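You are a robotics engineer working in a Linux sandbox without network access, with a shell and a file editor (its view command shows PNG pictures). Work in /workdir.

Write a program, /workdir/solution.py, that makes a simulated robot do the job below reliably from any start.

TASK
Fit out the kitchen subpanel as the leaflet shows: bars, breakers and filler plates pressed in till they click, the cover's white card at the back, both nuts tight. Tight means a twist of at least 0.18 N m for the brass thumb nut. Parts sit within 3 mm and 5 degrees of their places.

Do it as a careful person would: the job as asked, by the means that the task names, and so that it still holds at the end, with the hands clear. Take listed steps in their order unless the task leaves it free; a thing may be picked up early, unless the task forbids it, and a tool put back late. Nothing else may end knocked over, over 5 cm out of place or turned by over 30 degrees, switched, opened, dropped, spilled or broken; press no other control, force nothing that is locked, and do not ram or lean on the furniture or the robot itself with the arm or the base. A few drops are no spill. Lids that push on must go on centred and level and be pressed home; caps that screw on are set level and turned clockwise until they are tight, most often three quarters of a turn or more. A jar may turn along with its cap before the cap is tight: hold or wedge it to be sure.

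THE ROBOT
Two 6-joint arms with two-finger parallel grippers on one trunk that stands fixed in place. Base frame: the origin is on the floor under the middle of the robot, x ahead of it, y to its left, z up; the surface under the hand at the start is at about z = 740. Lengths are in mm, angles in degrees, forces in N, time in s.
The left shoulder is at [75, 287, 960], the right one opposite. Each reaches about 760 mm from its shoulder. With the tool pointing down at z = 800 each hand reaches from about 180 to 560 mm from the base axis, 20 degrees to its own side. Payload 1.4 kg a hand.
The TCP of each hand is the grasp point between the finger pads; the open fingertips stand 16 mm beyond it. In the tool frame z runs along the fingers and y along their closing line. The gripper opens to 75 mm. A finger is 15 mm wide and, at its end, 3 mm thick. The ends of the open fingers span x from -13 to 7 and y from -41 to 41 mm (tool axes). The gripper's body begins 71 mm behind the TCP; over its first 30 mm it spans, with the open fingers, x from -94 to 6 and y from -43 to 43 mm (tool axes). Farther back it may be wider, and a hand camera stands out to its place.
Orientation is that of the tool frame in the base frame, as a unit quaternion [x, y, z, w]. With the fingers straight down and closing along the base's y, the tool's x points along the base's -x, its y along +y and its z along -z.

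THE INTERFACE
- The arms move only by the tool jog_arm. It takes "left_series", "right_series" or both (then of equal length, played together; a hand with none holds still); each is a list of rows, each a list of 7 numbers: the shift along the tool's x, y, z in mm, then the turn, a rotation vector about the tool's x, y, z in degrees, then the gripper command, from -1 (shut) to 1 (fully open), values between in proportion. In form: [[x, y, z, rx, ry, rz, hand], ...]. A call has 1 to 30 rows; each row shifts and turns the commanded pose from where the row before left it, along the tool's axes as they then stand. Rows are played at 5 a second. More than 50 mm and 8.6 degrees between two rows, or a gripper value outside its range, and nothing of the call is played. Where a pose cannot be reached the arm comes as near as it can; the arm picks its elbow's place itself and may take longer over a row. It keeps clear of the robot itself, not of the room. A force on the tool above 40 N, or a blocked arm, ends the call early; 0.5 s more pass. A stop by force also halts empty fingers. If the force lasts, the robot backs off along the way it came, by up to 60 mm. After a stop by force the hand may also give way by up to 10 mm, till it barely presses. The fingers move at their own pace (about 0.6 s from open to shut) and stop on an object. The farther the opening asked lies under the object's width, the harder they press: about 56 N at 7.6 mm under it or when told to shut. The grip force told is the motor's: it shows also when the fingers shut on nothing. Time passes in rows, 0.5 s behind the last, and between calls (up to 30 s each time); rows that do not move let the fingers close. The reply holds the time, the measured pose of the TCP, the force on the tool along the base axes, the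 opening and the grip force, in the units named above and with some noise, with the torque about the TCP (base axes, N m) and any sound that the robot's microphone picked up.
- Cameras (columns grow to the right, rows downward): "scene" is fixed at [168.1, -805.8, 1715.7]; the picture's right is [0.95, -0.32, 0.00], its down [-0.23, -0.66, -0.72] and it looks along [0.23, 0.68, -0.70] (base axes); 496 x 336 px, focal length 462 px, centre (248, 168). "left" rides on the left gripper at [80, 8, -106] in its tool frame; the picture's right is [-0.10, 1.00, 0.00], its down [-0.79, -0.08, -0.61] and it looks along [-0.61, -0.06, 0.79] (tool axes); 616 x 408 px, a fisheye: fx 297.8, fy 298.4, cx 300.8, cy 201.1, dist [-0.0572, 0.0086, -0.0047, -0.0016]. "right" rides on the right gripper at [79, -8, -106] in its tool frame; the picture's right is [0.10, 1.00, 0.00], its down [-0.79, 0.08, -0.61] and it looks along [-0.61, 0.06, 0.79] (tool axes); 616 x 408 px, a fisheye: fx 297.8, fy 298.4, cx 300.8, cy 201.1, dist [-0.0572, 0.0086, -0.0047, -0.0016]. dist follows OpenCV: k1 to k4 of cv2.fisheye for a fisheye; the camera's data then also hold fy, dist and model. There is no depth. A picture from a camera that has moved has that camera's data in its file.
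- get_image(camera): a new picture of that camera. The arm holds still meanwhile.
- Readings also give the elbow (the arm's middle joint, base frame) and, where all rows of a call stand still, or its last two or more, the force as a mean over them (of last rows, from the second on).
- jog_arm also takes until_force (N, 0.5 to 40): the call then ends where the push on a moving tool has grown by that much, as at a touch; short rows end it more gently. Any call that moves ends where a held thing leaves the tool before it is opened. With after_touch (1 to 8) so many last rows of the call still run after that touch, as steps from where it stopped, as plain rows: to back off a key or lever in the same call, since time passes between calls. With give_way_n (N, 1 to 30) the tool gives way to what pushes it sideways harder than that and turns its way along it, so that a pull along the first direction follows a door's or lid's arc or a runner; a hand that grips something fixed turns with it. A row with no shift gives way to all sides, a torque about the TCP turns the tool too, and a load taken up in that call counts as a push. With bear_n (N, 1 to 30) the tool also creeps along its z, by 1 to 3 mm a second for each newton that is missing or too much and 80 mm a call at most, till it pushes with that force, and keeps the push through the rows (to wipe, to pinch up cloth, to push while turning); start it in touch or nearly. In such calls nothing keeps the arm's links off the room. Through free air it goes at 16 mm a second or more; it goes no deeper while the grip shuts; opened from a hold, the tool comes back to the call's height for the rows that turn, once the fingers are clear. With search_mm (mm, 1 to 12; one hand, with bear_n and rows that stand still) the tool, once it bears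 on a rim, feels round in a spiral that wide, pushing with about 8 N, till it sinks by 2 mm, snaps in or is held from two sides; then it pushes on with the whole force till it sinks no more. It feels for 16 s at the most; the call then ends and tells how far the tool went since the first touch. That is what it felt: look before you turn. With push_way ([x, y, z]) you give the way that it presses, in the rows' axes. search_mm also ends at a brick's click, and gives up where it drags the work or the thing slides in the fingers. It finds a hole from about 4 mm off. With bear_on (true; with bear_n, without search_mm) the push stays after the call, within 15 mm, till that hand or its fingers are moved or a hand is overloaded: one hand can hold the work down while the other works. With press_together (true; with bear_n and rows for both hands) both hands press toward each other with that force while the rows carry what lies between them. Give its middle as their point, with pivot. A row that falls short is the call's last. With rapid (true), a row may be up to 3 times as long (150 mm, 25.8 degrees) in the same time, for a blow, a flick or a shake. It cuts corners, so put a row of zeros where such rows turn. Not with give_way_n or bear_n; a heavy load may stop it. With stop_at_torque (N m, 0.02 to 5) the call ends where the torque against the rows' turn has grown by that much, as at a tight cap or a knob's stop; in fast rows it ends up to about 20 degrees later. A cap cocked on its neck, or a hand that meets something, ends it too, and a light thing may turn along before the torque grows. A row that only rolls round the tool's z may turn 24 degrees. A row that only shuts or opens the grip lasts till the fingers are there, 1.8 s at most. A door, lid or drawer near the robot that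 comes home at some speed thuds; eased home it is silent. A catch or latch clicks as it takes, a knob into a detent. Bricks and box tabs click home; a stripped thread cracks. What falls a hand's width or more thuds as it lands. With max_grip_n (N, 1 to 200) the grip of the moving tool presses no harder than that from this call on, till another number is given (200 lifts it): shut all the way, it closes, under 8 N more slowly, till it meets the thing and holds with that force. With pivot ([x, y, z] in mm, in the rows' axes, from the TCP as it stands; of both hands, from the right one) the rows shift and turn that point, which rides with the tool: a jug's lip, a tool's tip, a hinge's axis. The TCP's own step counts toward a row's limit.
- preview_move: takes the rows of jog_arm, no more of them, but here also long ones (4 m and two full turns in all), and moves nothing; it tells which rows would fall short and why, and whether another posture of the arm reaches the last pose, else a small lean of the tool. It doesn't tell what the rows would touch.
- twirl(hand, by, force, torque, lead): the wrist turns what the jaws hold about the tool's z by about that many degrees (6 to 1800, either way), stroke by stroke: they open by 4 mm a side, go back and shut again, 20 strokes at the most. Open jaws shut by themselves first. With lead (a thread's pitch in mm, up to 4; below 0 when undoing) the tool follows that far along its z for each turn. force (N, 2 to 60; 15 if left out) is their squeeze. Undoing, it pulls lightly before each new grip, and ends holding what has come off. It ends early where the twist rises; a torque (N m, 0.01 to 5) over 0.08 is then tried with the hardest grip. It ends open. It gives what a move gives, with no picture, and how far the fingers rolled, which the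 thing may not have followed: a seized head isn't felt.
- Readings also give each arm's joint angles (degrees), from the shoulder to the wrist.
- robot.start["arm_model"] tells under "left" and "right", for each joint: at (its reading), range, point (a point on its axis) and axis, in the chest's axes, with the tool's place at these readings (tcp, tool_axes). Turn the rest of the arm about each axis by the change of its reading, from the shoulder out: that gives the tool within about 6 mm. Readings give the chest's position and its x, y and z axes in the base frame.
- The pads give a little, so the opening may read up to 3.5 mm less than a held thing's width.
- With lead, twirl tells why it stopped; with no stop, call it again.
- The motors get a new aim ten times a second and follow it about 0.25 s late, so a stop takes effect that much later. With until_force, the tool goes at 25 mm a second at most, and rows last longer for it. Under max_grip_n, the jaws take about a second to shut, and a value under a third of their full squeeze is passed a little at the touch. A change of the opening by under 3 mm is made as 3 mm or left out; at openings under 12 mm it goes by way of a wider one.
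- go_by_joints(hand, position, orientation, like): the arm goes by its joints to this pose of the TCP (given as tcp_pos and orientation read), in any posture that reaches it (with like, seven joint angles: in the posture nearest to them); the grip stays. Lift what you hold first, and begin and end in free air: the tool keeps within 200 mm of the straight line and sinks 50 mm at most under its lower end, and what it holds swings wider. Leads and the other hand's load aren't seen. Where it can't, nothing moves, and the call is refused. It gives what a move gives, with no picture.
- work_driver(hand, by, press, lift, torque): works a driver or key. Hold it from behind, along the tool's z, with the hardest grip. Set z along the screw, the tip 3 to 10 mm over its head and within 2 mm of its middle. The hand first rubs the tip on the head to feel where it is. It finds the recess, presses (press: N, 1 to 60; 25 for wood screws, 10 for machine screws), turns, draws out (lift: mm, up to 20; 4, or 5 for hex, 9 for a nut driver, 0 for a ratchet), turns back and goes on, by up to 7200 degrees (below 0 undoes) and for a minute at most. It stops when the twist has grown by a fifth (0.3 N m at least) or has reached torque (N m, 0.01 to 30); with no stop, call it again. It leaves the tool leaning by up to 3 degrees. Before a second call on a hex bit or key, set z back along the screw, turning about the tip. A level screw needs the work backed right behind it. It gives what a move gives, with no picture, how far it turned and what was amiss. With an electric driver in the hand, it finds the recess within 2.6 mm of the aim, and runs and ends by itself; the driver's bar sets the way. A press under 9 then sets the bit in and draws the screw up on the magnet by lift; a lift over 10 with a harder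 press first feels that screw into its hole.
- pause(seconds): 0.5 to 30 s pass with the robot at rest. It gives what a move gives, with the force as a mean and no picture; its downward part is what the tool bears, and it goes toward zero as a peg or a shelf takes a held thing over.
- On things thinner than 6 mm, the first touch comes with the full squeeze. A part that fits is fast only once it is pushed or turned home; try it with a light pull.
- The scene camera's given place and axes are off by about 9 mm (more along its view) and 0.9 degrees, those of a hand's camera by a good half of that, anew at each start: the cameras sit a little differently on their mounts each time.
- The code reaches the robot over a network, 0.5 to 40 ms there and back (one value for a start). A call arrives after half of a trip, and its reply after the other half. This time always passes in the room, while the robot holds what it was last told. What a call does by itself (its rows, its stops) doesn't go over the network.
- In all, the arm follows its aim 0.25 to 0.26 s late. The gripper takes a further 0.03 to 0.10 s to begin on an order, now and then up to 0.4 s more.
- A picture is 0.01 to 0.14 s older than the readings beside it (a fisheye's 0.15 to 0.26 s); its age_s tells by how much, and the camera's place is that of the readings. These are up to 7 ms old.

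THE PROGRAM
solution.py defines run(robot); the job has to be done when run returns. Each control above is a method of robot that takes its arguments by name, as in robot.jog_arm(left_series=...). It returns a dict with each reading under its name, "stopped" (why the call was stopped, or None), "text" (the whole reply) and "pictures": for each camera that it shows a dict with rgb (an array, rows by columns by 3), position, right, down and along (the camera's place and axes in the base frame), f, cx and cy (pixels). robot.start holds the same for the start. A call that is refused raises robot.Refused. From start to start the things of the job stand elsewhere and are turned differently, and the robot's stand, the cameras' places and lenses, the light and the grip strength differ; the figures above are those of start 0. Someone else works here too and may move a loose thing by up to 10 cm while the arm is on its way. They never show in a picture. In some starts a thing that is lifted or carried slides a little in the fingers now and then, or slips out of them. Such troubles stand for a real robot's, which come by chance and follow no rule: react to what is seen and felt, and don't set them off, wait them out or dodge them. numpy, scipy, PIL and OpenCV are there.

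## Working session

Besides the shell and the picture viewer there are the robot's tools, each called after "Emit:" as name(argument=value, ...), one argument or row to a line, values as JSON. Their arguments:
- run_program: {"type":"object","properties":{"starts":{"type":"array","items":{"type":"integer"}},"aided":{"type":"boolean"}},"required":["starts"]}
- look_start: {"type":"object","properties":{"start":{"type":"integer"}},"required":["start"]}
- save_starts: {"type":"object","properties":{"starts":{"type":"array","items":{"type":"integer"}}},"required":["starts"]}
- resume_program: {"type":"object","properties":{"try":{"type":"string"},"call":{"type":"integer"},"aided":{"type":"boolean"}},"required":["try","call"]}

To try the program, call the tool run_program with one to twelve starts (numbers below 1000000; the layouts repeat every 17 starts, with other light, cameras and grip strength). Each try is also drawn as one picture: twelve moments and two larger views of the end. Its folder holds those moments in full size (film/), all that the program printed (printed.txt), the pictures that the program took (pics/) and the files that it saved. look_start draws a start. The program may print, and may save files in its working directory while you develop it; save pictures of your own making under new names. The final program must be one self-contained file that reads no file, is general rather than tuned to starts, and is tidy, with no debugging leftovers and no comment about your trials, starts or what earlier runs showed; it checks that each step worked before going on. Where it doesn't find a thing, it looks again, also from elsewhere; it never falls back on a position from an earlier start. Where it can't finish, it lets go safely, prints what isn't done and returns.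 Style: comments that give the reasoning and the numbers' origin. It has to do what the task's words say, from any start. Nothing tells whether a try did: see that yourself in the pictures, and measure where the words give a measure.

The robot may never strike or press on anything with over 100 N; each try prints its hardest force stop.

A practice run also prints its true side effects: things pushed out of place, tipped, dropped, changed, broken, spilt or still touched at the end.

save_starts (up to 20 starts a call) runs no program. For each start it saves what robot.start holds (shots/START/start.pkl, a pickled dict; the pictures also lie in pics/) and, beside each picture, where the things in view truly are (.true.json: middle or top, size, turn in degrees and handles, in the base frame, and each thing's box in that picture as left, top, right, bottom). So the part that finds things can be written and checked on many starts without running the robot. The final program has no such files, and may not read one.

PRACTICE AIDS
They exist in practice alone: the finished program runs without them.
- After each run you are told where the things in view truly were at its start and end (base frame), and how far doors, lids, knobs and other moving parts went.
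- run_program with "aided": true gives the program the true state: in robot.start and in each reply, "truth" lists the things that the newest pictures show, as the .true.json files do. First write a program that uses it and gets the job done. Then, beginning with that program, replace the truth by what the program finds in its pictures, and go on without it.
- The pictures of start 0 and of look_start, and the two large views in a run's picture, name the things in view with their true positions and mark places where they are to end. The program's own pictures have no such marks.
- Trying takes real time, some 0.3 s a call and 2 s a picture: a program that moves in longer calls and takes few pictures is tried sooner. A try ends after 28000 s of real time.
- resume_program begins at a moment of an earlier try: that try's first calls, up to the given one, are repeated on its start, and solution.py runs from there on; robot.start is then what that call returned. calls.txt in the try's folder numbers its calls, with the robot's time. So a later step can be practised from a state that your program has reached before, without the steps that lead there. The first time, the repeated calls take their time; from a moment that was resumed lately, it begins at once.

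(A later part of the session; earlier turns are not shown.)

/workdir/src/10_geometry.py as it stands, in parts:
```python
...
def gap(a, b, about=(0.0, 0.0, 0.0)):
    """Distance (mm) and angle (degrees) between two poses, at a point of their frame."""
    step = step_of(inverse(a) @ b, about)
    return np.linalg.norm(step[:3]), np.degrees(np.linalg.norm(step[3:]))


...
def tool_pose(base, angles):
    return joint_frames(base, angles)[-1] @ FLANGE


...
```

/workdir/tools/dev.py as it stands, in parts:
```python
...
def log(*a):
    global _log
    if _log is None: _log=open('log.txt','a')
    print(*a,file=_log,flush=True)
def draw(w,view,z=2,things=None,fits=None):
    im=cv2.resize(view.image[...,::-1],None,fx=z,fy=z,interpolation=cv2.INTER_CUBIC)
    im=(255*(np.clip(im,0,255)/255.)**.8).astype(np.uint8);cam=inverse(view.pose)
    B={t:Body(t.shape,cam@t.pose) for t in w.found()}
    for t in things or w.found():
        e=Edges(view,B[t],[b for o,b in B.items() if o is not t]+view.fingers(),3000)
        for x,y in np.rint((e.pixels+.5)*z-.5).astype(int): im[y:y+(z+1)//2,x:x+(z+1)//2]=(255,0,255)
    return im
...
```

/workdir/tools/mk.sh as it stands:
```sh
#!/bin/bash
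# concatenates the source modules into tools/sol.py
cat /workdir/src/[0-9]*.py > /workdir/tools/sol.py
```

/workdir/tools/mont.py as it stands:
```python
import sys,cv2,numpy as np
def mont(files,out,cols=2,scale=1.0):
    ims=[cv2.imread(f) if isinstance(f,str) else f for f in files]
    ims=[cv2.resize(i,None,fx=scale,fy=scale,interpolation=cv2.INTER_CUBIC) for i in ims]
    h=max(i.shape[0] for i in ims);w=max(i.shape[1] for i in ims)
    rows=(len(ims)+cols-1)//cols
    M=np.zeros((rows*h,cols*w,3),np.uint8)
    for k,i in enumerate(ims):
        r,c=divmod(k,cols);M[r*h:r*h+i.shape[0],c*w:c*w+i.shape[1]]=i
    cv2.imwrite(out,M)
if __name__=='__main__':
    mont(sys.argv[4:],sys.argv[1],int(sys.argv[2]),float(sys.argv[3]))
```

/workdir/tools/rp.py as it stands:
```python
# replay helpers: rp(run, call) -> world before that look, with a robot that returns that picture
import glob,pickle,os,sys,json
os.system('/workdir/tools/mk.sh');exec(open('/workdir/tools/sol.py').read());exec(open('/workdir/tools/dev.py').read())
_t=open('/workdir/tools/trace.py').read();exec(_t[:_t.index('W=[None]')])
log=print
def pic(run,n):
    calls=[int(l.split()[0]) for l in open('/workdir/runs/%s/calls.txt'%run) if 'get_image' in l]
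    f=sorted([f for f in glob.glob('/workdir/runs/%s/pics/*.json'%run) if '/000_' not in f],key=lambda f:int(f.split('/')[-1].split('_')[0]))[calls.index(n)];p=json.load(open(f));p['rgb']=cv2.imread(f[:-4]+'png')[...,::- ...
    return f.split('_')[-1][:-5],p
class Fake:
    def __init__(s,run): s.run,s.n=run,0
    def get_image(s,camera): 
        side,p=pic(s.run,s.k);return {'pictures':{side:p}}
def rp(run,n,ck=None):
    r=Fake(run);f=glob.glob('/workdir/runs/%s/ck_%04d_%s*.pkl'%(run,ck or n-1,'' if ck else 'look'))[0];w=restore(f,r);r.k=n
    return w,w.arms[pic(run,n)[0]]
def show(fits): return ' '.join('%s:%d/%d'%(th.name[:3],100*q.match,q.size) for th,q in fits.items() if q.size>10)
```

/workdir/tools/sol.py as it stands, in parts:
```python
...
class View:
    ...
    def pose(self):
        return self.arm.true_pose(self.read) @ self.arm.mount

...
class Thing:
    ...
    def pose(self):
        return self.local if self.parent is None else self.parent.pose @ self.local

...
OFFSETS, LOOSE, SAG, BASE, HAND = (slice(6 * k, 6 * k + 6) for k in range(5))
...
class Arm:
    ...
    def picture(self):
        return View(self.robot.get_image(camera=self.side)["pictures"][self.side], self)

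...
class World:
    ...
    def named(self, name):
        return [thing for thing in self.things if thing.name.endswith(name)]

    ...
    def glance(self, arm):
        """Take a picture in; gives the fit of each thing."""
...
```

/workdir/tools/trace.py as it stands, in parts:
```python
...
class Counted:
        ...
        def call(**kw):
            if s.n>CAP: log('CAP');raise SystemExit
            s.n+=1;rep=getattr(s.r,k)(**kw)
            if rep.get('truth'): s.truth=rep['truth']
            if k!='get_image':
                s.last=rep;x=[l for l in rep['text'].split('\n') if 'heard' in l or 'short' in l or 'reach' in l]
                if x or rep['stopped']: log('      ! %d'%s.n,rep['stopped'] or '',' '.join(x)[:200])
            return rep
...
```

```bash
cd /workdir; sed -n '/stroke left 20/,/look 866/p' runs/030_start17/log.txt | cut -c1-200; cat tools/t44.py; sed -n 826,850p runs/030_start17/calls.txt | cut -c1-150
```

```text
  stroke left 20 tilt20 z19.7
    look 822 l d5.0/0.5 enc:76/20 yel:39/61 
    look 824 l d1.8/0.4 enc:80/22 yel:43/59 
    look 826 l d2.4/0.4 enc:78/23 yel:42/56 
    down [ 0.7 -0.   0.7 -0.3  0.1  0.2] [ 3. -2.  0.]
    turned True h5.7 left 3 off [ 7.5 -2.5  7.1] [-8.  4. -3.] Tz0.03 24.9
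    look 832 l d2.1/0.6  
    turned True h5.2 left 7 off [ 23.2 -13.9  28.4] [-4.  1.  4.] Tz0.09 25.2
    look 838 l d7.6/1.6  
    turned True h4.6 left 8 off [ 22.4 -16.4  28.6] [-4.  2.  5.] Tz0.00 24.6
    RETAKE
    look 846 l d15.1/2.5  
      ! 847 stopped in row 2 (left hand): the force on the tool passed its limit at 40 N (the readings are from after the stop); the commanded pose is now the measured one 
 SETBACK [847 t1330 c260] stopped in row 2 (left hand): the force on the tool passed its limit at 40 N (the readings are from after the stop); the commanded pose is now the measured one
  stroke left 21 tilt40 z20.8
    follow cover
    look 850 l d4.7/0.6 enc:59/16 
    look 852 l d1.7/0.2 enc:77/20 bla:47/21 
    down [ 0.5  0.8  0.7 -0.1 -0.1  0. ] [ 1. -2. -1.]
    turned True h4.5 left 1 off [ 0.1  3.4 -2.1] [-4.  2. -1.] Tz-0.01 24.6
    look 860 l d2.8/0.5 gre:42/40 
    turned True h4.0 left 1 off [-0.1  1.4 -3. ] [-5.  1. -3.] Tz0.03 24.6
    look 866 l d3.1/0.3  
# t44.py run call... : crop round held thing, raw and overlay after glance
exec(open('rp.py').read())
run=sys.argv[1];ims=[]
for n in map(int,sys.argv[2:]):
    w,a=rp(run,n);f=w.glance(a);v=w.view;print(n,show(f))
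    th=a.held;px=v.project(carry(inverse(v.pose)@th.pose,th.shape.corners));lo=np.maximum(px.min(0)-14,0).astype(int);hi=(px.max(0)+14).astype(int)
    z=max(2,min(6,int(800/(hi-lo).max())))
    raw=(255*(np.clip(cv2.resize(pic(run,n)[1]['rgb'][...,::-1].astype(np.float32),None,fx=z,fy=z,interpolation=cv2.INTER_CUBIC),0,255)/255.)**.8).astype(np.uint8)
    o=draw(w,v,z)
    ims+=[i[lo[1]*z:hi[1]*z,lo[0]*z:hi[0]*z] for i in (raw,o)]
from mont import mont
mont(ims,'../v/a.png',2,1)
826 1290.9 s get_image
827 1292.5 s jog_arm
828 1293.6 s jog_arm
829 1294.5 s jog_arm
830 1299.3 s jog_arm
831 1300.2 s jog_arm
832 1300.2 s get_image
833 1305.8 s jog_arm
834 1307.0 s jog_arm
835 1307.9 s jog_arm
836 1312.7 s jog_arm
837 1313.6 s jog_arm
838 1313.6 s get_image
839 1319.2 s jog_arm
840 1320.4 s jog_arm
841 1321.3 s jog_arm
842 1326.5 s jog_arm
843 1327.4 s jog_arm
844 1327.4 s get_image
845 1329.0 s jog_arm
846 1329.0 s get_image
847 1330.4 s jog_arm
848 1332.3 s jog_arm
849 1337.9 s jog_arm
850 1337.9 s get_image
```

```bash
cd /workdir; cat > tools/t59.py <<'E'
# t59.py run call... : overlays after each look (2 per row)
exec(open('rp.py').read())
run=sys.argv[1];ims=[]
for n in map(int,sys.argv[2:]):
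    w,a=rp(run,n);f=w.glance(a);print(n,show(f));im=draw(w,w.view,2);ims.append(cv2.resize(im,None,fx=.65,fy=.65,interpolation=cv2.INTER_AREA))
if len(ims)%2: ims.append(0*ims[0])
cv2.imwrite('../v/a.png',np.vstack([np.hstack(ims[i:i+2]) for i in range(0,len(ims),2)]))
E
cd tools; python3 t59.py 030_start17 826 832 838 844
```

```text
826 car:75/111 cov:73/351 enc:78/23 lea:92/237 blu:88/81 gre:88/46 blu:71/48 yel:42/56 red:66/45 red:80/50 bla:61/84 nut:59/44 nut:82/36
832 cov:84/357 lea:86/47 car:68/144 yel:92/12 blu:64/93 gre:52/52 blu:67/60 nut:62/41 fil:72/49 fil:85/36
838 cov:83/364 lea:86/41 car:58/132 yel:88/13 blu:63/91 gre:55/55 blu:63/62 nut:59/39 fil:64/43 fil:81/25
844 cov:23/339 lea:37/47 car:16/159 blu:16/91 gre:21/55 blu:22/57 nut:9/45 fil:16/57 fil:48/38
```

View /workdir/v/a.png

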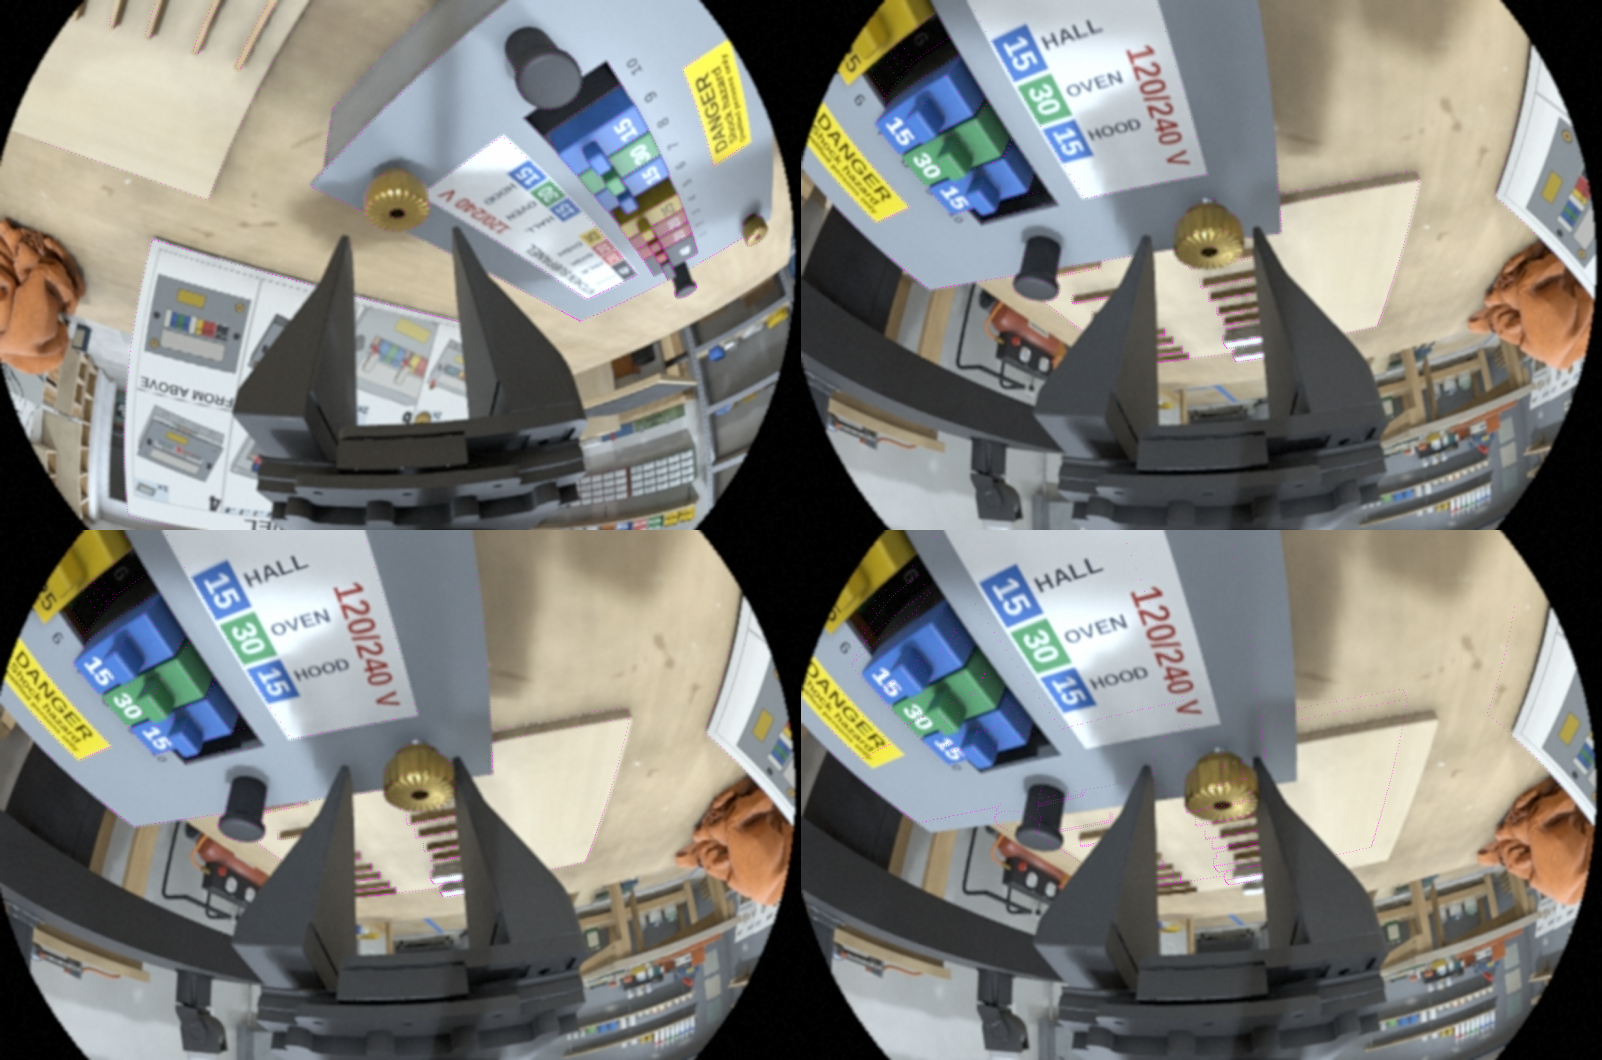

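```bash
cd /workdir/tools; cat ../src/10_geometry.py | sed -n 75,153p; cat > /tmp/q.py <<'E'
exec(open('rp.py').read())
for n in (826,832,838,844,846,850,860):
    w,a=rp('030_start17',n);v=a.picture();print(n,a.angles,a.read[:3,3],v.read[:3,3],a.pose[:3,3],gap(tool_pose(a.base,a.angles),a.read),a.errors[:6],a.errors[LOOSE],[t.middle for t in w.named('nut')][1])
E
python3 /tmp/q.py
```

```text
    """Poses on the straight way to the end, no farther apart than that."""
    count = int(max(np.divide(gap(start, end), (mm, degrees)))) + 1
    return list(start @ nudge(np.outer(np.arange(1, count + 1) / count, step_of(inverse(start) @ end))))


def twist_map(pose, about):
    """6 x 6 matrix that takes a small step in a frame's own axes to the same step round a base point."""
    rotation = pose[:3, :3]
    return np.block([[rotation, np.cross(pose[:3, 3] - about, rotation.T).T], [np.zeros((3, 3)), rotation]])


def spread(mm, degrees):
    """Covariance of a step with these standard deviations (one number or one for each axis)."""
    return np.diag(np.r_[np.broadcast_to(mm, 3), np.radians(np.broadcast_to(degrees, 3))] ** 2)


def unit(vectors):
    return vectors / (np.linalg.norm(vectors, axis=-1, keepdims=True) + 1e-12)


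def heading(vector):
    return np.degrees(np.arctan2(vector[..., 1], vector[..., 0]))


DOWN = turn(Y, 180)  # the tool pointing straight down and closing along the base's y

# ---------------------------------------------------------------------------------------------
# The arms' geometry, as robot.start["arm_model"] gives it (its third joint never moves)
# ---------------------------------------------------------------------------------------------

SIDES = {"left": 1, "right": -1}
JOINT_AXES = (Z, Y, Y, Y, X, Z)
LINKS = shift(*np.array([[0, 0, 0], [20, 0, 0], [0, 0, 264], [245, 0, 60], [0, 0, -74], [0, 0, 0]], float).T)
FLANGE = shift(-44, 0, -166.3) @ DOWN
# The arm is straight at an elbow angle of -76, but from about -58 on it sways and misreads its force.
JOINT_LOW = np.array([-140, -88, -60, -178, -88, -118])
JOINT_HIGH = np.array([140, 118, 85, -2, 88, 118])


def arm_base(side):
    return shift(60, 300 * SIDES[side], 960)


def joint_frames(base, angles):
    frames = []
    for link, axis, angle in zip(LINKS, JOINT_AXES, np.moveaxis(angles, -1, 0)):
        base = base @ link @ turn(axis, angle)
        frames.append(base)
    return frames


def tool_pose(base, angles):
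    return joint_frames(base, angles)[-1] @ FLANGE


def joint_angles(base, tool, longest=np.inf):
    """Inverse kinematics with the elbow up; a pose out of reach gets a stretched elbow, or one of the longest span."""
    wrist = inverse(base) @ tool @ inverse(FLANGE)
    swing = heading(wrist[..., :3, 3])
    wrist = turn(Z, -swing) @ wrist
    pitch = np.arctan2(wrist[..., 0, 2], wrist[..., 2, 2])
    out, up = wrist[..., 0, 3] - 20 + 74 * np.sin(pitch), wrist[..., 2, 3] + 74 * np.cos(pitch)
    upper, fore, span = 264, np.hypot(245, 60), np.minimum(np.hypot(out, up), longest)
    shoulder = np.arctan2(out, up) - np.arccos(np.clip((upper**2 + span**2 - fore**2) / (2 * upper * span), -1, 1))
    elbow = np.arctan2(245, -60) - np.arccos(np.clip((upper**2 + fore**2 - span**2) / (2 * upper * fore), -1, 1))
    lean, roll = -np.arcsin(np.clip(wrist[..., 1, 2], -1, 1)), np.arctan2(wrist[..., 1, 0], wrist[..., 1, 1])
    return np.stack([swing, *np.degrees([shoulder, elbow, pitch - shoulder - elbow, lean, roll])], -1)


def joint_room(angles):
    """Degrees left to the nearest joint limit. The elbow's count a third: nearly stretched, it gains little reach by them."""
    return np.minimum((angles - JOINT_LOW) / (1, 1, 3, 1, 1, 1), JOINT_HIGH - angles).min(-1)


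def within_reach(base, tool):
    """The pose itself if the arm reaches it, else one nearby that it does (511 mm is the span at the elbow's limit)."""
    return tool_pose(base, np.clip(joint_angles(base, tool, 511), JOINT_LOW, JOINT_HIGH))


826 [-31.5  64.  -55.1 -21.5  17.7  72.8] [534.1  22.  854.8] [533.4  22.3 854.9] [517.9  35.1 847. ] (np.float64(2.604892696897332e-13), np.float64(3.980949324723023e-15)) [-0.   1.6 -1.3  5.   1.1 -3.2] [ 0.4 -0.1  0.1  0.1 -0.  -0.2] [380.8 276.1 806.8]
832 [-28.2  65.8 -54.1 -22.2 -19.7 -70.6] [530.9  28.6 834.2] [530.3  29.1 834.4] [520.   39.5 826.9] (np.float64(4.898108710339695e-13), np.float64(5.2361646345783714e-15)) [-0.1  1.6 -1.3  5.1  1.1 -3.2] [ 0.1 -0.   0.   0.  -0.  -0. ] [380.9 275.6 807.3]
838 [-28.   68.1 -58.2 -20.2 -20.  -71.4] [534.2  28.  832.7] [533.4  28.7 832.4] [522.8  38.4 825.4] (np.float64(3.3266757983254893e-13), np.float64(9.742237784231989e-15)) [-0.1  1.6 -1.4  5.2  1.1 -3.4] [-0. -0.  0.  0.  0. -0.] [384.9 277.  807.4]
844 [-27.9  69.4 -61.  -20.2 -20.9 -71.4] [540.6  22.5 834.6] [539.8  23.3 834.5] [528.4  33.  825.8] (np.float64(2.604892696897332e-13), np.float64(4.652424956745557e-15)) [-0.1  1.7 -1.4  5.3  1.1 -3.7] [-0.  0.  0.  0.  0. -0.] [388.8 277.1 807.5]Traceback (most recent call last):
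  File "/tmp/q.py", line 3, in <module>
    w,a=rp('030_start17',n);v=a.picture();print(n,a.angles,a.read[:3,3],v.read[:3,3],a.pose[:3,3],gap(tool_pose(a.base,a.angles),a.read),a.errors[:6],a.errors[LOOSE],[t.middle for t in w.named('nut')][1])
        ~~^^^^^^^^^^^^^^^^^
  File "<string>", line 15, in rp
IndexError: list index out of range
```

```bash
cd /workdir; sed -n '/INSTALL filler \[984/,$p' runs/030_start17/log.txt | cut -c1-200 | head -70; echo; grep -n "SETBACK" -B3 runs/030_start17/log.txt | cut -c1-160 | sed -n 5,10p
```

```text
INSTALL filler [984 t1591 c279] 398MB
  plan 0.0s filler [ 490. -259.  755.] yaw89 tilt2 right fam0 tilt18>20 skew0 FINAL
  take [984 t1591 c279]
    look 987 r d2.3/0.2 enc:80/40 
    look 989 r d1.6/0.2 enc:82/65 
    down [ 1.2  0.2  0.8 -0.2 -0.3  0.4] [-2.  1. -0.]
    look 994 r d2.0/0.3 enc:82/23 fil:77/72 hand[ 0.1 -0.   1.9  0.  -1.5  0.3]
  took True w48.3/48.8 [-1.6 -0.1 -2.6 -0.1 -1.2 -0.3]
  plan 0.0s filler [ 489. -259.  854.] yaw89 tilt1 right fam-1 tilt20>19 skew0 [ 440. -120.  747.] up1.0
  set_down [994 t1610 c281]
    look 996 r d2.7/0.1 enc:88/38 fil:62/77 hand[-0.1 -0.1  0.2 -0.1  0.9  0.2]
    look 998 r d2.3/0.1 enc:91/30 fil:56/77 yel:41/31 red:47/19 hand[ 0.4  0.1 -0.3 -0.1  0.  -0.1]
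    down [-2.1  1.  -1.5 -0.1 -0.4 -0. ] [-0. -0.  3.]
    look 1007 r d2.0/0.1 enc:83/54 
  lies filler [ 440. -119.  755.] yaw9 tilt0 [ 0.6  1.   0.2  0.   0.1 -0.2]
  plan 0.0s filler [ 440. -119.  755.] yaw9 tilt0 left fam0 tilt10>10 skew0 FINAL
  take [1007 t1627 c284]
    look 1010 l d2.3/0.1 enc:70/56 
    look 1012 l d2.3/0.3 enc:80/70 
 SETBACK [1016 t1645 c285] the hand didn't get down
  plan 0.0s filler [ 440. -119.  755.] yaw9 tilt0 left fam0 tilt10>10 skew0 FINAL
  take [1016 t1645 c285]
    look 1019 l d2.0/0.2 enc:67/58 
    look 1021 l d0.9/0.1 enc:74/78 
    down [-0.3 -1.3 -0.6  0.2 -0.   0.1] [-0.  2.  0.]
    look 1026 l d1.7/0.2 enc:66/47 fil:72/75 hand[ 1.1  0.1  2.4  0.2 -1.4 -0.1]
  took True w48.3/48.8 [ 1.6 -0.1 -1.6  0.2  1.4  0.1]
  plan 0.1s filler [ 430. -105.  847.] yaw9 tilt1 left fam-1 tilt9>9 skew0 [ 439. -120.  748.] up1.0
  set_down [1026 t1657 c287]
    look 1028 l d1.6/0.2 enc:72/59 fil:77/80 hand[ 0.6 -0.1  1.3 -0.1 -0.4 -0.2]
    look 1030 l d1.2/0.1 enc:75/76 fil:72/80 hand[-0.1  0.  -0.2  0.   0.   0.1]
    down [ 0.9  0.5  0.5  0.1 -0.  -0. ] [ 2. -2.  0.]
    look 1037 l d2.3/0.2 enc:67/41 
  lies filler [ 441. -119.  755.] yaw10 tilt0 [ 1.3  0.3 -0.  -0.  -0.   0.5]
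  plan 0.0s filler [ 441. -119.  755.] yaw10 tilt0 right fam0 tilt20>20 skew0 FINAL
  take [1037 t1670 c289]
    look 1040 r d1.7/0.2 enc:82/47 
    look 1042 r d2.0/0.3 enc:93/20 fil:48/88 yel:38/20 
    look 1044 r d2.0/0.2 enc:92/19 fil:41/88 yel:34/19 red:42/15 
    down [-0.6 -0.   0.9 -0.1 -0.1 -0.2] [0. 0. 0.]
    look 1050 r d2.1/0.1 enc:83/53 fil:55/78 hand[1.5 0.1 1.9 0.  0.4 0.3]
  took True w48.3/48.8 [-1.5  0.1 -2.2 -0.1  0.5 -0.3]
  plan 0.0s filler [ 440. -121.  855.] yaw10 tilt1 right fam-1 tilt20>20 skew0 [448. -51. 748.] up1.0
  set_down [1050 t1692 c292]
    look 1052 r d1.5/0.1 enc:74/33 fil:66/76 hand[ 0.5  0.2 -0.3 -0.1  0.2  0.2]
    look 1054 r d1.5/0.3 enc:71/34 fil:57/78 hand[-0.1 -0.1  0.1 -0.1  0.3 -0.2]
    down [-1.3  0.9 -1.6 -0.1 -0.2 -0.1] [-1. -1.  3.]
    look 1063 r d1.4/0.2 enc:86/36 
  lies filler [448. -50. 755.] yaw-13 tilt0 [-0.8  0.2  0.   0.   0.  -0.1]
  plan 0.0s filler [448. -50. 755.] yaw-13 tilt0 left fam0 tilt10>10 skew0 FINAL
  take [1063 t1708 c294]
    look 1066 l d1.3/0.3 enc:73/34 
    look 1068 l d2.3/0.3 enc:65/33 
    look 1070 l d0.9/0.1 enc:67/33 
    down [ 0.1  0.2 -0.8  0.2  0.   0. ] [-1.  1.  1.]
    look 1077 l d1.7/0.2 enc:65/37 fil:66/79 hand[0.4 0.2 0.6 0.1 1.5 0.1]
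  took True w48.3/48.8 [-0.8  0.1  0.4 -0.2  1.5 -0.1]
  plan 0.0s filler [433. -39. 850.] yaw-13 tilt1 left fam-1 tilt10>12 skew0 FINAL
  insert [1077 t1729 c296] tilt12
    look 1079 l d3.0/0.2 blu:47/46 fil:78/77 hand[ 0.2  0.1 -0.1  0.3  0.7  0.2] rel[ 6.  -0.3 58.7 -0.   1.1  0.1] F[ 2. -0. -0.] TRUE[ 6.  -0.4 58.5] 0.0/1
    look 1081 l d1.8/0.3 fil:85/80 hand[-0.1 -0.1  0.1 -0.2  0.1 -0.1] rel[-1.   2.6 35.5  0.4  0.4  0.2] F[-1. -1. -0.] TRUE[-1.3  2.8 35.5] 0.0/2
    look 1083 l d0.7/0.1 gre:48/41 blu:44/47 fil:79/78 hand[-0.   0.   0.1 -0.  -0.3 -0. ] rel[ 0.1 -0.6 28.2 -0.2 -0.5 -0.3] F[0. 0. 1.] TRUE[-0.  -0.1 28.5] 0.0/2
    look 1085 l d1.3/0.3 fil:62/47 hand[ 0.1 -0.  -0.2 -0.  -1.3 -0. ] rel[-0.5  1.   1.1  0.4 -1.4  0.2] F[ 1. -2.  4.] TRUE[-1.1  0.8  1.5] 0.0/2
      ! 1087  heard: snap
    press 24 moved [ 0.5  1.2 -1.3] [-0.  0. -1.] True
    look 1091 l d0.7/0.1  
END [1092 t1754 c299] [(array([ 0. ,  2.5, -2.5,  5.5,  1. , -3.5]), array([-0.5, -1. ])), (array([ 0.3,  0.7, -0. , -1.5, -1.7, -1. ]), array([-0.1, -1. ]))]

--
69-  take [96 t184 c90]
70-    look 98 r d2.4/0.3  
71-    look 100 r d1.3/0.0  
72: SETBACK [104 t200 c91] the hand didn't get down
--
```

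```bash
cd /workdir; for s in 20 23; do grep "SETBACK" -B12 -A4 runs/030_start$s/log.txt | cut -c1-200; echo; done; sed -n '/INSTALL neutral/,/INSTALL.*breaker/p' runs/030_start25/log.txt | grep -v "^    look"| cut -c1-170
```

```text
    look 329 l d1.0/0.1 enc:82/128 blu:70/144 hand[-0.2 -0.  -0.1 -0.   0.3  0.1] rel[-5.  -0.3 22.3  0.   0.6  0. ] F[-1.  0. -0.] TRUE[-4.5  0.  21. ] 0.0/0
    look 331 l d0.7/0.2 enc:83/128 blu:71/125 hand[-0.   0.   0.   0.   0.  -0.1] rel[-2.3 -1.7 17.6 -0.4  0.2  0. ] F[ 0.  0. -1.] TRUE[-1.9 -1.8 17. ] 0.0/1
    look 333 l d1.1/0.2 enc:83/146 blu:66/107 hand[ 0.  -0.   0.  -0.1  0.   0. ] rel[-0.3 -0.7 12.5 -0.   0.2  0.1] F[ 1.  0. -0.] TRUE[-0.3 -0.2 12. ] 0.0/1
    look 335 l d1.2/0.1 enc:80/152 blu:68/84 hand[-0.1  0.  -0.2 -0.1 -0.1  0. ] rel[-1.   0.3  1.3 -0.   0.   0.1] F[-2.  1.  3.] TRUE[-0.   0.8  1. ] 0.0/1
      ! 337  heard: snap
    press 24 moved [ 0.1  1.1 -3.3] [-2.  0. -3.] True
    look 341 l d1.1/0.1 enc:78/177 neu:44/141 
INSTALL yellow breaker [341 t514 c129] 355MB
  plan 0.1s yellow breaker [ 513. -229.  782.] yaw-90 tilt0 right fam1 tilt10>10 skew0 [374. -41. 740.] up1.0
  take [341 t514 c129]
    look 344 r d0.7/0.3 enc:85/206 
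    look 346 r d1.0/0.2 enc:80/207 fil:48/84 
 SETBACK [350 t529 c130] the hand didn't get down
  plan 0.1s yellow breaker [ 513. -229.  782.] yaw-90 tilt0 right fam0 tilt0>0 skew0 [372. -42. 740.] up1.0
  take [350 t529 c130]
    look 353 r d1.2/0.2  
    look 355 r d0.9/0.2  

    look 408 l d0.5/0.1 nut:48/27 hand[ 0.   0.  -0.1 -0.   0.   0. ] rel[ 1.3  1.9 19.6  0.8 -0.3  0.3] F[-1. -1.  1.] TRUE[ 2.  -1.5 13. ] 89.0/19
    look 410 l d0.5/0.1 nut:49/27 hand[-0.  0. -0.  0.  0. -0.] rel[ 1.   2.2 18.4  1.1 -0.4  0.3] F[-2. -2.  0.] TRUE[ 2.  -1.5 12. ] 89.0/19
    look 412 l d0.3/0.1 nut:47/27 hand[ 0.1 -0.5 -0.   0.   0.   0. ] rel[ 1.1  2.2 17.3  0.8 -0.3  0. ] F[-1. -2.  1.] TRUE[ 2.  -1.5 11. ] 89.0/19
    look 415 l d1.6/0.2 nut:46/27 hand[-0.1  0.3  0.5  0.   0.  -0. ] rel[ 1.7 -4.8 26.7 -0.9  0.1 -0. ] F[ 0.  0. -0.] TRUE[-4.8  1.  19. ] 89.0/21
    look 417 l d1.0/0.1 nut:46/27 hand[-0.   0.1 -0.2 -0.  -0.   0. ] rel[ 1.3 -1.6 22.6 -0.3 -0.1 -0.2] F[ 0. -0. -0.] TRUE[-1.9 -0.3 16. ] 89.0/20
    look 419 l d1.0/0.2 nut:48/27 hand[ 0.   0.1 -0.3  0.   0.   0. ] rel[ 1.1  1.9 13.5  2.6 -0.8  1.5] F[-1.  3.  8.] TRUE[ 2.  -1.5  7. ] -89.0/17
    look 423 l d0.4/0.1 nut:49/27 hand[-0.  -0.6  0.1 -0.  -0.  -0. ] rel[-1.9 -1.3 28.   0.3 -0.4 -0. ] F[-0.  0. -0.] TRUE[ 0.3  2.6 21. ] 89.0/19
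    look 425 l d1.2/0.4 nut:52/27 hand[ 0.   0.6 -0.1  0.  -0.   0. ] rel[-2.8  9.1 18.4  4.5 -0.7  2. ] F[ 0. -1.  5.] TRUE[10.  -2.1 11. ] -89.0/15
    look 429 l d0.8/0.2 nut:47/27 hand[-0.  -0.2  0.3 -0.  -0.  -0. ] rel[ 2.  -0.5 25.4 -0.2 -0.4 -0.5] F[-0. -0. -1.] TRUE[-0.9 -1.3 18. ] 88.0/20
    look 431 l d0.9/0.2 nut:48/27 hand[ 0.   0.  -0.1 -0.  -0.   0. ] rel[ 0.5 -0.5 22.5 -0.4  0.2 -0.3] F[-1.  1. -0.] TRUE[ 0.1 -0.4 15. ] 89.0/20
    look 433 l d1.0/0.1 nut:49/27 hand[ 0.   0.1 -0.2  0.   0.   0. ] rel[ 1.6  1.9 19.8  0.3 -0.1  0.2] F[-1. -0.  1.] TRUE[ 2.  -2.5 13. ] 89.0/20
    look 435 l d1.0/0.3 nut:47/27 hand[-0.   0.   0.1 -0.1 -0.  -0. ] rel[ 1.2  1.7 13.8  2.6 -0.9  2. ] F[0. 4. 8.] TRUE[ 2.  -1.5  7. ] -89.0/17
 SETBACK [437 t669 c166] it doesn't go home
  plan 0.4s nut [286. 221. 834.] yaw156 tilt3 left fam-1 tilt46>43 skew0 [430. 212. 797.] up1.0
  set_down [437 t669 c167]
    look 440 l d0.9/0.2 bla:47/53 nut:44/27 hand[ 0.2 -0.3  0.3  0.2  0.   0.1]
    look 442 l d0.9/0.1 bla:45/59 red:46/32 nut:49/27 hand[ 0.   0.3 -0.7 -0.1 -0.   0. ]

INSTALL neutral bar [30 t56 c63] 320MB
  plan 0.2s neutral bar [571. -67. 762.] yaw92 tilt5 right fam0 tilt13>10 skew0 [385.  90. 740.] up1.0
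  take [30 t56 c63]
    down [ 0.6  0.3 -1.   0.3  0.2  0.1] [-0. -0.  1.]
      ! 39 stopped in row 7 (right hand): the held thing left the tool; the commanded pose is now the measured one 
 SETBACK [39 t102 c64] the neutral bar slipped out of the fingers
 RECOVER [40 t103 c64] ['neutral bar']
  plan 0.1s neutral bar [563. -73. 764.] yaw91 tilt0 right fam1 tilt20>20 skew0 [365. 103. 740.] up1.0
  take [46 t113 c66]
    down [-0.2  0.9  0.1 -0.2 -0.   0.3] [-2. -1. -1.]
  took True w11.8/12.2 [ 1.5 -0.1  0.7  0.4  0.6 -0. ]
  plan 0.1s neutral bar [554. -75. 856.] yaw90 tilt1 right fam-1 tilt20>19 skew0 [377. 107. 740.] up1.0
  set_down [57 t131 c68]
    down [ 0.9  0.8 -1.3 -0.2  0.4 -0.1] [1. 2. 0.]
  lies neutral bar [378. 108. 754.] yaw130 tilt0 [-0.2 -0.9  0.1  0.  -0.  -0.1]
  plan 0.0s neutral bar [378. 108. 754.] yaw130 tilt0 left fam1 tilt10>10 skew0 FINAL
  take [72 t148 c70]
    down [-0.7  0.3 -1.1 -0.2 -0.1  0.1] [ 0. -0.  0.]
  took True w11.8/12.2 [ 0.4  0.3 -0.8 -0.   0.4  0.4]
  plan 0.0s neutral bar [377. 112. 859.] yaw129 tilt1 left fam-1 tilt10>10 skew0 FINAL
  insert [84 t167 c73] tilt10
      ! 94  heard: snap
    press 24 moved [-0.4  0.3 -1.1] [2. 1. 1.] True
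INSTALL ground bar [98 t187 c76] 320MB
  plan 0.8s ground bar [ 701. -149.  747.] yaw82 tilt89 right fam3 tilt41>20 skew24 [357.  82. 748.] up0.0
  take [98 t187 c77]
    follow filler
    down [ 0.   0.3 -0.1 -0.3  0.1  0.1] [-4. -0.  1.]
  took True w7.3/7.6 [ 0.3  0.1  1.8  1.  17.4  0.9]
  plan 0.7s ground bar [ 683. -152.  847.] yaw75 tilt74 right fam-1 tilt40>37 skew0 [383.  66. 748.] up0.0
  set_down [108 t206 c81]
    follow carrier
    down [-0.7  0.9 -0.1 -0.2 -0.3 -0. ] [0. 1. 2.]
  lies ground bar [376.  55. 748.] yaw-31 tilt90 [ 0.6  0.  -1.7 -0.   1.1 -0. ]
  plan 0.3s ground bar [376.  55. 748.] yaw-31 tilt90 left fam2 tilt10>10 skew0 [395.  82. 748.] up0.0
  take [121 t227 c83]
    follow carrier
 SETBACK [126 t239 c85] the ground bar isn't where it was
 RECOVER [126 t239 c85] ['ground bar']
    follow filler
   choose True ground bar [349.  67. 748.] yaw-32 tilt90
  plan 0.4s ground bar [349.  67. 748.] yaw-32 tilt90 right fam2 tilt10>10 skew0 [367.  64. 748.] up0.0
  take [133 t252 c88]
    down [ 0.5 -0.1 -0.6 -0.1 -0.1 -0. ] [-0. -1.  0.]
  took True w23.6/23.5 [-0.9  0.4 -0.3 -0.5 -0.1 -0.1]
  plan 0.5s ground bar [348.  65. 851.] yaw-31 tilt89 right fam-1 tilt10>10 skew0 [361.  83. 748.] up0.0
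  set_down [143 t272 c90]
    down [-1.4  0.4 -0.6 -0.1 -0.5 -0.1] [1. 1. 2.]
  lies ground bar [353.  93. 748.] yaw-136 tilt90 [-1.7  0.1 -1.3 -0.  -0.3 -0.3]
  plan 0.2s ground bar [353.  93. 748.] yaw-136 tilt90 left fam4 tilt50>40 skew0 [348. 117. 740.] up1.0
  take [156 t290 c92]
    down [-0.9  0.4  0.7  0.  -0.2  0.2] [-1. -0.  0.]
  took True w63.1/59.6 [ 1.7  0.  -0.3  0.6 -0.9  0.2]
  plan 0.2s ground bar [348.  98. 853.] yaw-136 tilt90 left fam-1 tilt49>41 skew0 [382. 368. 740.] up1.0
  set_down [167 t309 c95]
    down [ 0.9 -1.4 -1.2  0.1  0.1 -0. ] [ 1. -0.  1.]
  lies ground bar [384. 368. 754.] yaw21 tilt0 [ 2.1 -1.2  0.1  0.1  0.1 -0.2]
  plan 0.0s ground bar [384. 368. 754.] yaw21 tilt0 left fam1 tilt10>10 skew0 FINAL
  take [183 t332 c97]
    down [ 1.1  0.1  1.2 -0.1  0.1  0. ] [-1.  1. -1.]
      ! 194 stopped in row 4 (left hand): the held thing left the tool; the commanded pose is now the measured one 
 SETBACK [194 t346 c98] the ground bar slipped out of the fingers
 RECOVER [195 t347 c98] ['ground bar']
   choose True ground bar [388. 351. 748.] yaw24 tilt90
  plan 0.3s ground bar [388. 351. 748.] yaw24 tilt90 left fam3 tilt20>20 skew0 [434. 513. 750.] up0.0
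  take [202 t359 c101]
    down [-0.7 -0.2  0.9  0.   0.1 -0.1] [-0.  0. -0.]
 SETBACK [213 t373 c102] the fingers closed to 13 mm on the ground bar, not 8
  plan 0.4s ground bar [388. 351. 748.] yaw24 tilt90 left fam2 tilt40>40 skew0 [440. 583. 750.] up0.0
  take [213 t373 c103]
    down [ 0.6 -0.6  0.2 -0.1  0.1  0.2] [-0. -0.  0.]
  took True w23.5/23.5 [-0.1 -0.2  0.5 -0.5  0.2  0.1]
  plan 0.5s ground bar [384. 352. 851.] yaw24 tilt91 left fam-1 tilt39>40 skew0 [439. 583. 750.] up0.0
  set_down [223 t387 c105]
    down [ 0.3  0.1 -0.4  0.2  0.2 -0. ] [-2. -1. -0.]
  lies ground bar [447. 570. 750.] yaw34 tilt90 [-1.  -0.1  0.1 -0.1  0.5 -0.2]
  plan 0.1s ground bar [447. 570. 750.] yaw34 tilt90 left fam4 tilt50>40 skew0 [454. 586. 742.] up1.0
  take [234 t401 c106]
    down [-1.3 -1.2 -0.3  0.1 -0.2 -0.2] [-1. -1.  0.]
  took True w59.3/59.6 [-1.3  0.   0.4  0.2 -0.1 -0.7]
  plan 0.1s ground bar [465. 577. 850.] yaw35 tilt89 left fam-1 tilt49>40 skew0 [430. 537. 742.] up1.0
  set_down [247 t418 c108]
      ! 248  left hand out of reach, approached as far as the arm can: row 2 (row 2: joint 4 at its end (1 is at the shoulder); short by 9.0 mm and 0.0 degrees)
    down [ 1.3 -0.8 -0.6 -0.1  0.3  0.1] [-0. -2.  1.]
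  lies ground bar [432. 539. 757.] yaw45 tilt0 [ 2.5 -0.8  0.   0.2  0.  -0.2]
  plan 0.0s ground bar [432. 539. 757.] yaw45 tilt0 left fam0 tilt10>10 skew0 FINAL
  take [263 t437 c110]
    down [-0.1 -0.2  0.1 -0.2 -0.1  0.2] [-1.  0.  0.]
  took True w15.6/15.8 [ 1.2  0.1 -0.   0.2  0.5  0. ]
  plan 0.0s ground bar [429. 536. 858.] yaw44 tilt1 left fam-1 tilt9>11 skew0 FINAL
  insert [273 t452 c111] tilt11
      ! 283  heard: snap
    press 24 moved [-0.2 -0.3 -1. ] [-2.  0. -1.] True
INSTALL black breaker [287 t472 c114] 320MB
```

```bash
cd /workdir; python3 - <<'E'
import glob,re
for f in sorted(glob.glob('runs/0[23][09]_start*/log.txt')):
    L=[l for l in open(f) if l.startswith(('  plan','  took','  take','  insert','  set_down'))]
    n=sum(l.startswith('  took True') for l in L);ev=[]
    for i,l in enumerate(L):
        if l.startswith('  took True') and 'FINAL' in L[i-2] and i+2<len(L) and 'FINAL' not in L[i+1] and 'None' not in L[i+1]: ev.append(L[i-2].split()[2]+':'+L[i+2].split('[')[1].split()[0])
    print(f.split('/')[1],n,ev)
E
sed -n '/take \[96/,/take \[1[2-9]/p' runs/030_start17/log.txt | cut -c1-200 | head -30; grep -n "force on the tool" -B8 runs/030_start17/log.txt | cut -c1-200 | head -12
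```

```text
020_start103 0 []
020_start107 0 []
029_start10 20 ['filler:737', 'filler:806']
029_start11 23 []
029_start12 20 []
029_start13 4 []
029_start14 5 []
029_start15 24 ['neutral:50', 'filler:689', 'filler:709', 'filler:878']
029_start16 28 ['cover:538', 'filler:1149']
029_start9 27 ['filler:893']
030_start17 27 ['red:300', 'filler:994', 'filler:1026', 'filler:1050']
030_start20 27 ['cover:580']
030_start23 19 ['filler:669', 'filler:694']
030_start25 28 ['cover:578', 'filler:961']
030_start30 2 []
030_start31 27 ['cover:481', 'nut:705', 'filler:883']
  take [96 t184 c90]
    look 98 r d2.4/0.3  
    look 100 r d1.3/0.0  
 SETBACK [104 t200 c91] the hand didn't get down
  plan 1.1s neutral bar [ 578. -109.  763.] yaw89 tilt0 left fam1 tilt31>20 skew22 FINAL
  take [104 t200 c92]
    RETAKE
    look 110 l d6.2/0.7 enc:83/59 
    look 112 l d3.7/0.3 enc:53/64 car:42/199 red:27/200 gre:25/61 blu:32/79 nut:34/24 nut:23/23 
    follow blue breaker
    look 114 l d4.3/0.7 enc:37/89 car:29/272 bla:40/39 yel:0/16 
      ! 115 stopped in row 2 (left hand): the force on the tool passed its limit at 40 N (the readings are from after the stop); the commanded pose is now the measured one 
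 SETBACK [115 t219 c95] stopped in row 2 (left hand): the force on the tool passed its limit at 40 N (the readings are from after the stop); the commanded pose is now the measured one
 RECOVER [115 t219 c95] ['green breaker']
    look 119 r d0.5/0.1 enc:81/282 blu:33/163 
    look 121 r d1.8/0.3 enc:73/222 blu:31/150 
    look 123 r d1.8/0.3 enc:73/120 
  plan 1.2s neutral bar [ 579. -110.  763.] yaw88 tilt0 right fam1 tilt10>0 skew11 [394.  -7. 740.] up1.0
  take [123 t237 c98]
72- SETBACK [104 t200 c91] the hand didn't get down
73-  plan 1.1s neutral bar [ 578. -109.  763.] yaw89 tilt0 left fam1 tilt31>20 skew22 FINAL
74-  take [104 t200 c92]
75-    RETAKE
76-    look 110 l d6.2/0.7 enc:83/59 
77-    look 112 l d3.7/0.3 enc:53/64 car:42/199 red:27/200 gre:25/61 blu:32/79 nut:34/24 nut:23/23 
78-    follow blue breaker
79-    look 114 l d4.3/0.7 enc:37/89 car:29/272 bla:40/39 yel:0/16 
80:      ! 115 stopped in row 2 (left hand): the force on the tool passed its limit at 40 N (the readings are from after the stop); the commanded pose is now the measured one 
81: SETBACK [115 t219 c95] stopped in row 2 (left hand): the force on the tool passed its limit at 40 N (the readings are from after the stop); the commanded pose is now the measured one
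--
499-    down [ 0.7 -0.   0.7 -0.3  0.1  0.2] [ 3. -2.  0.]
```

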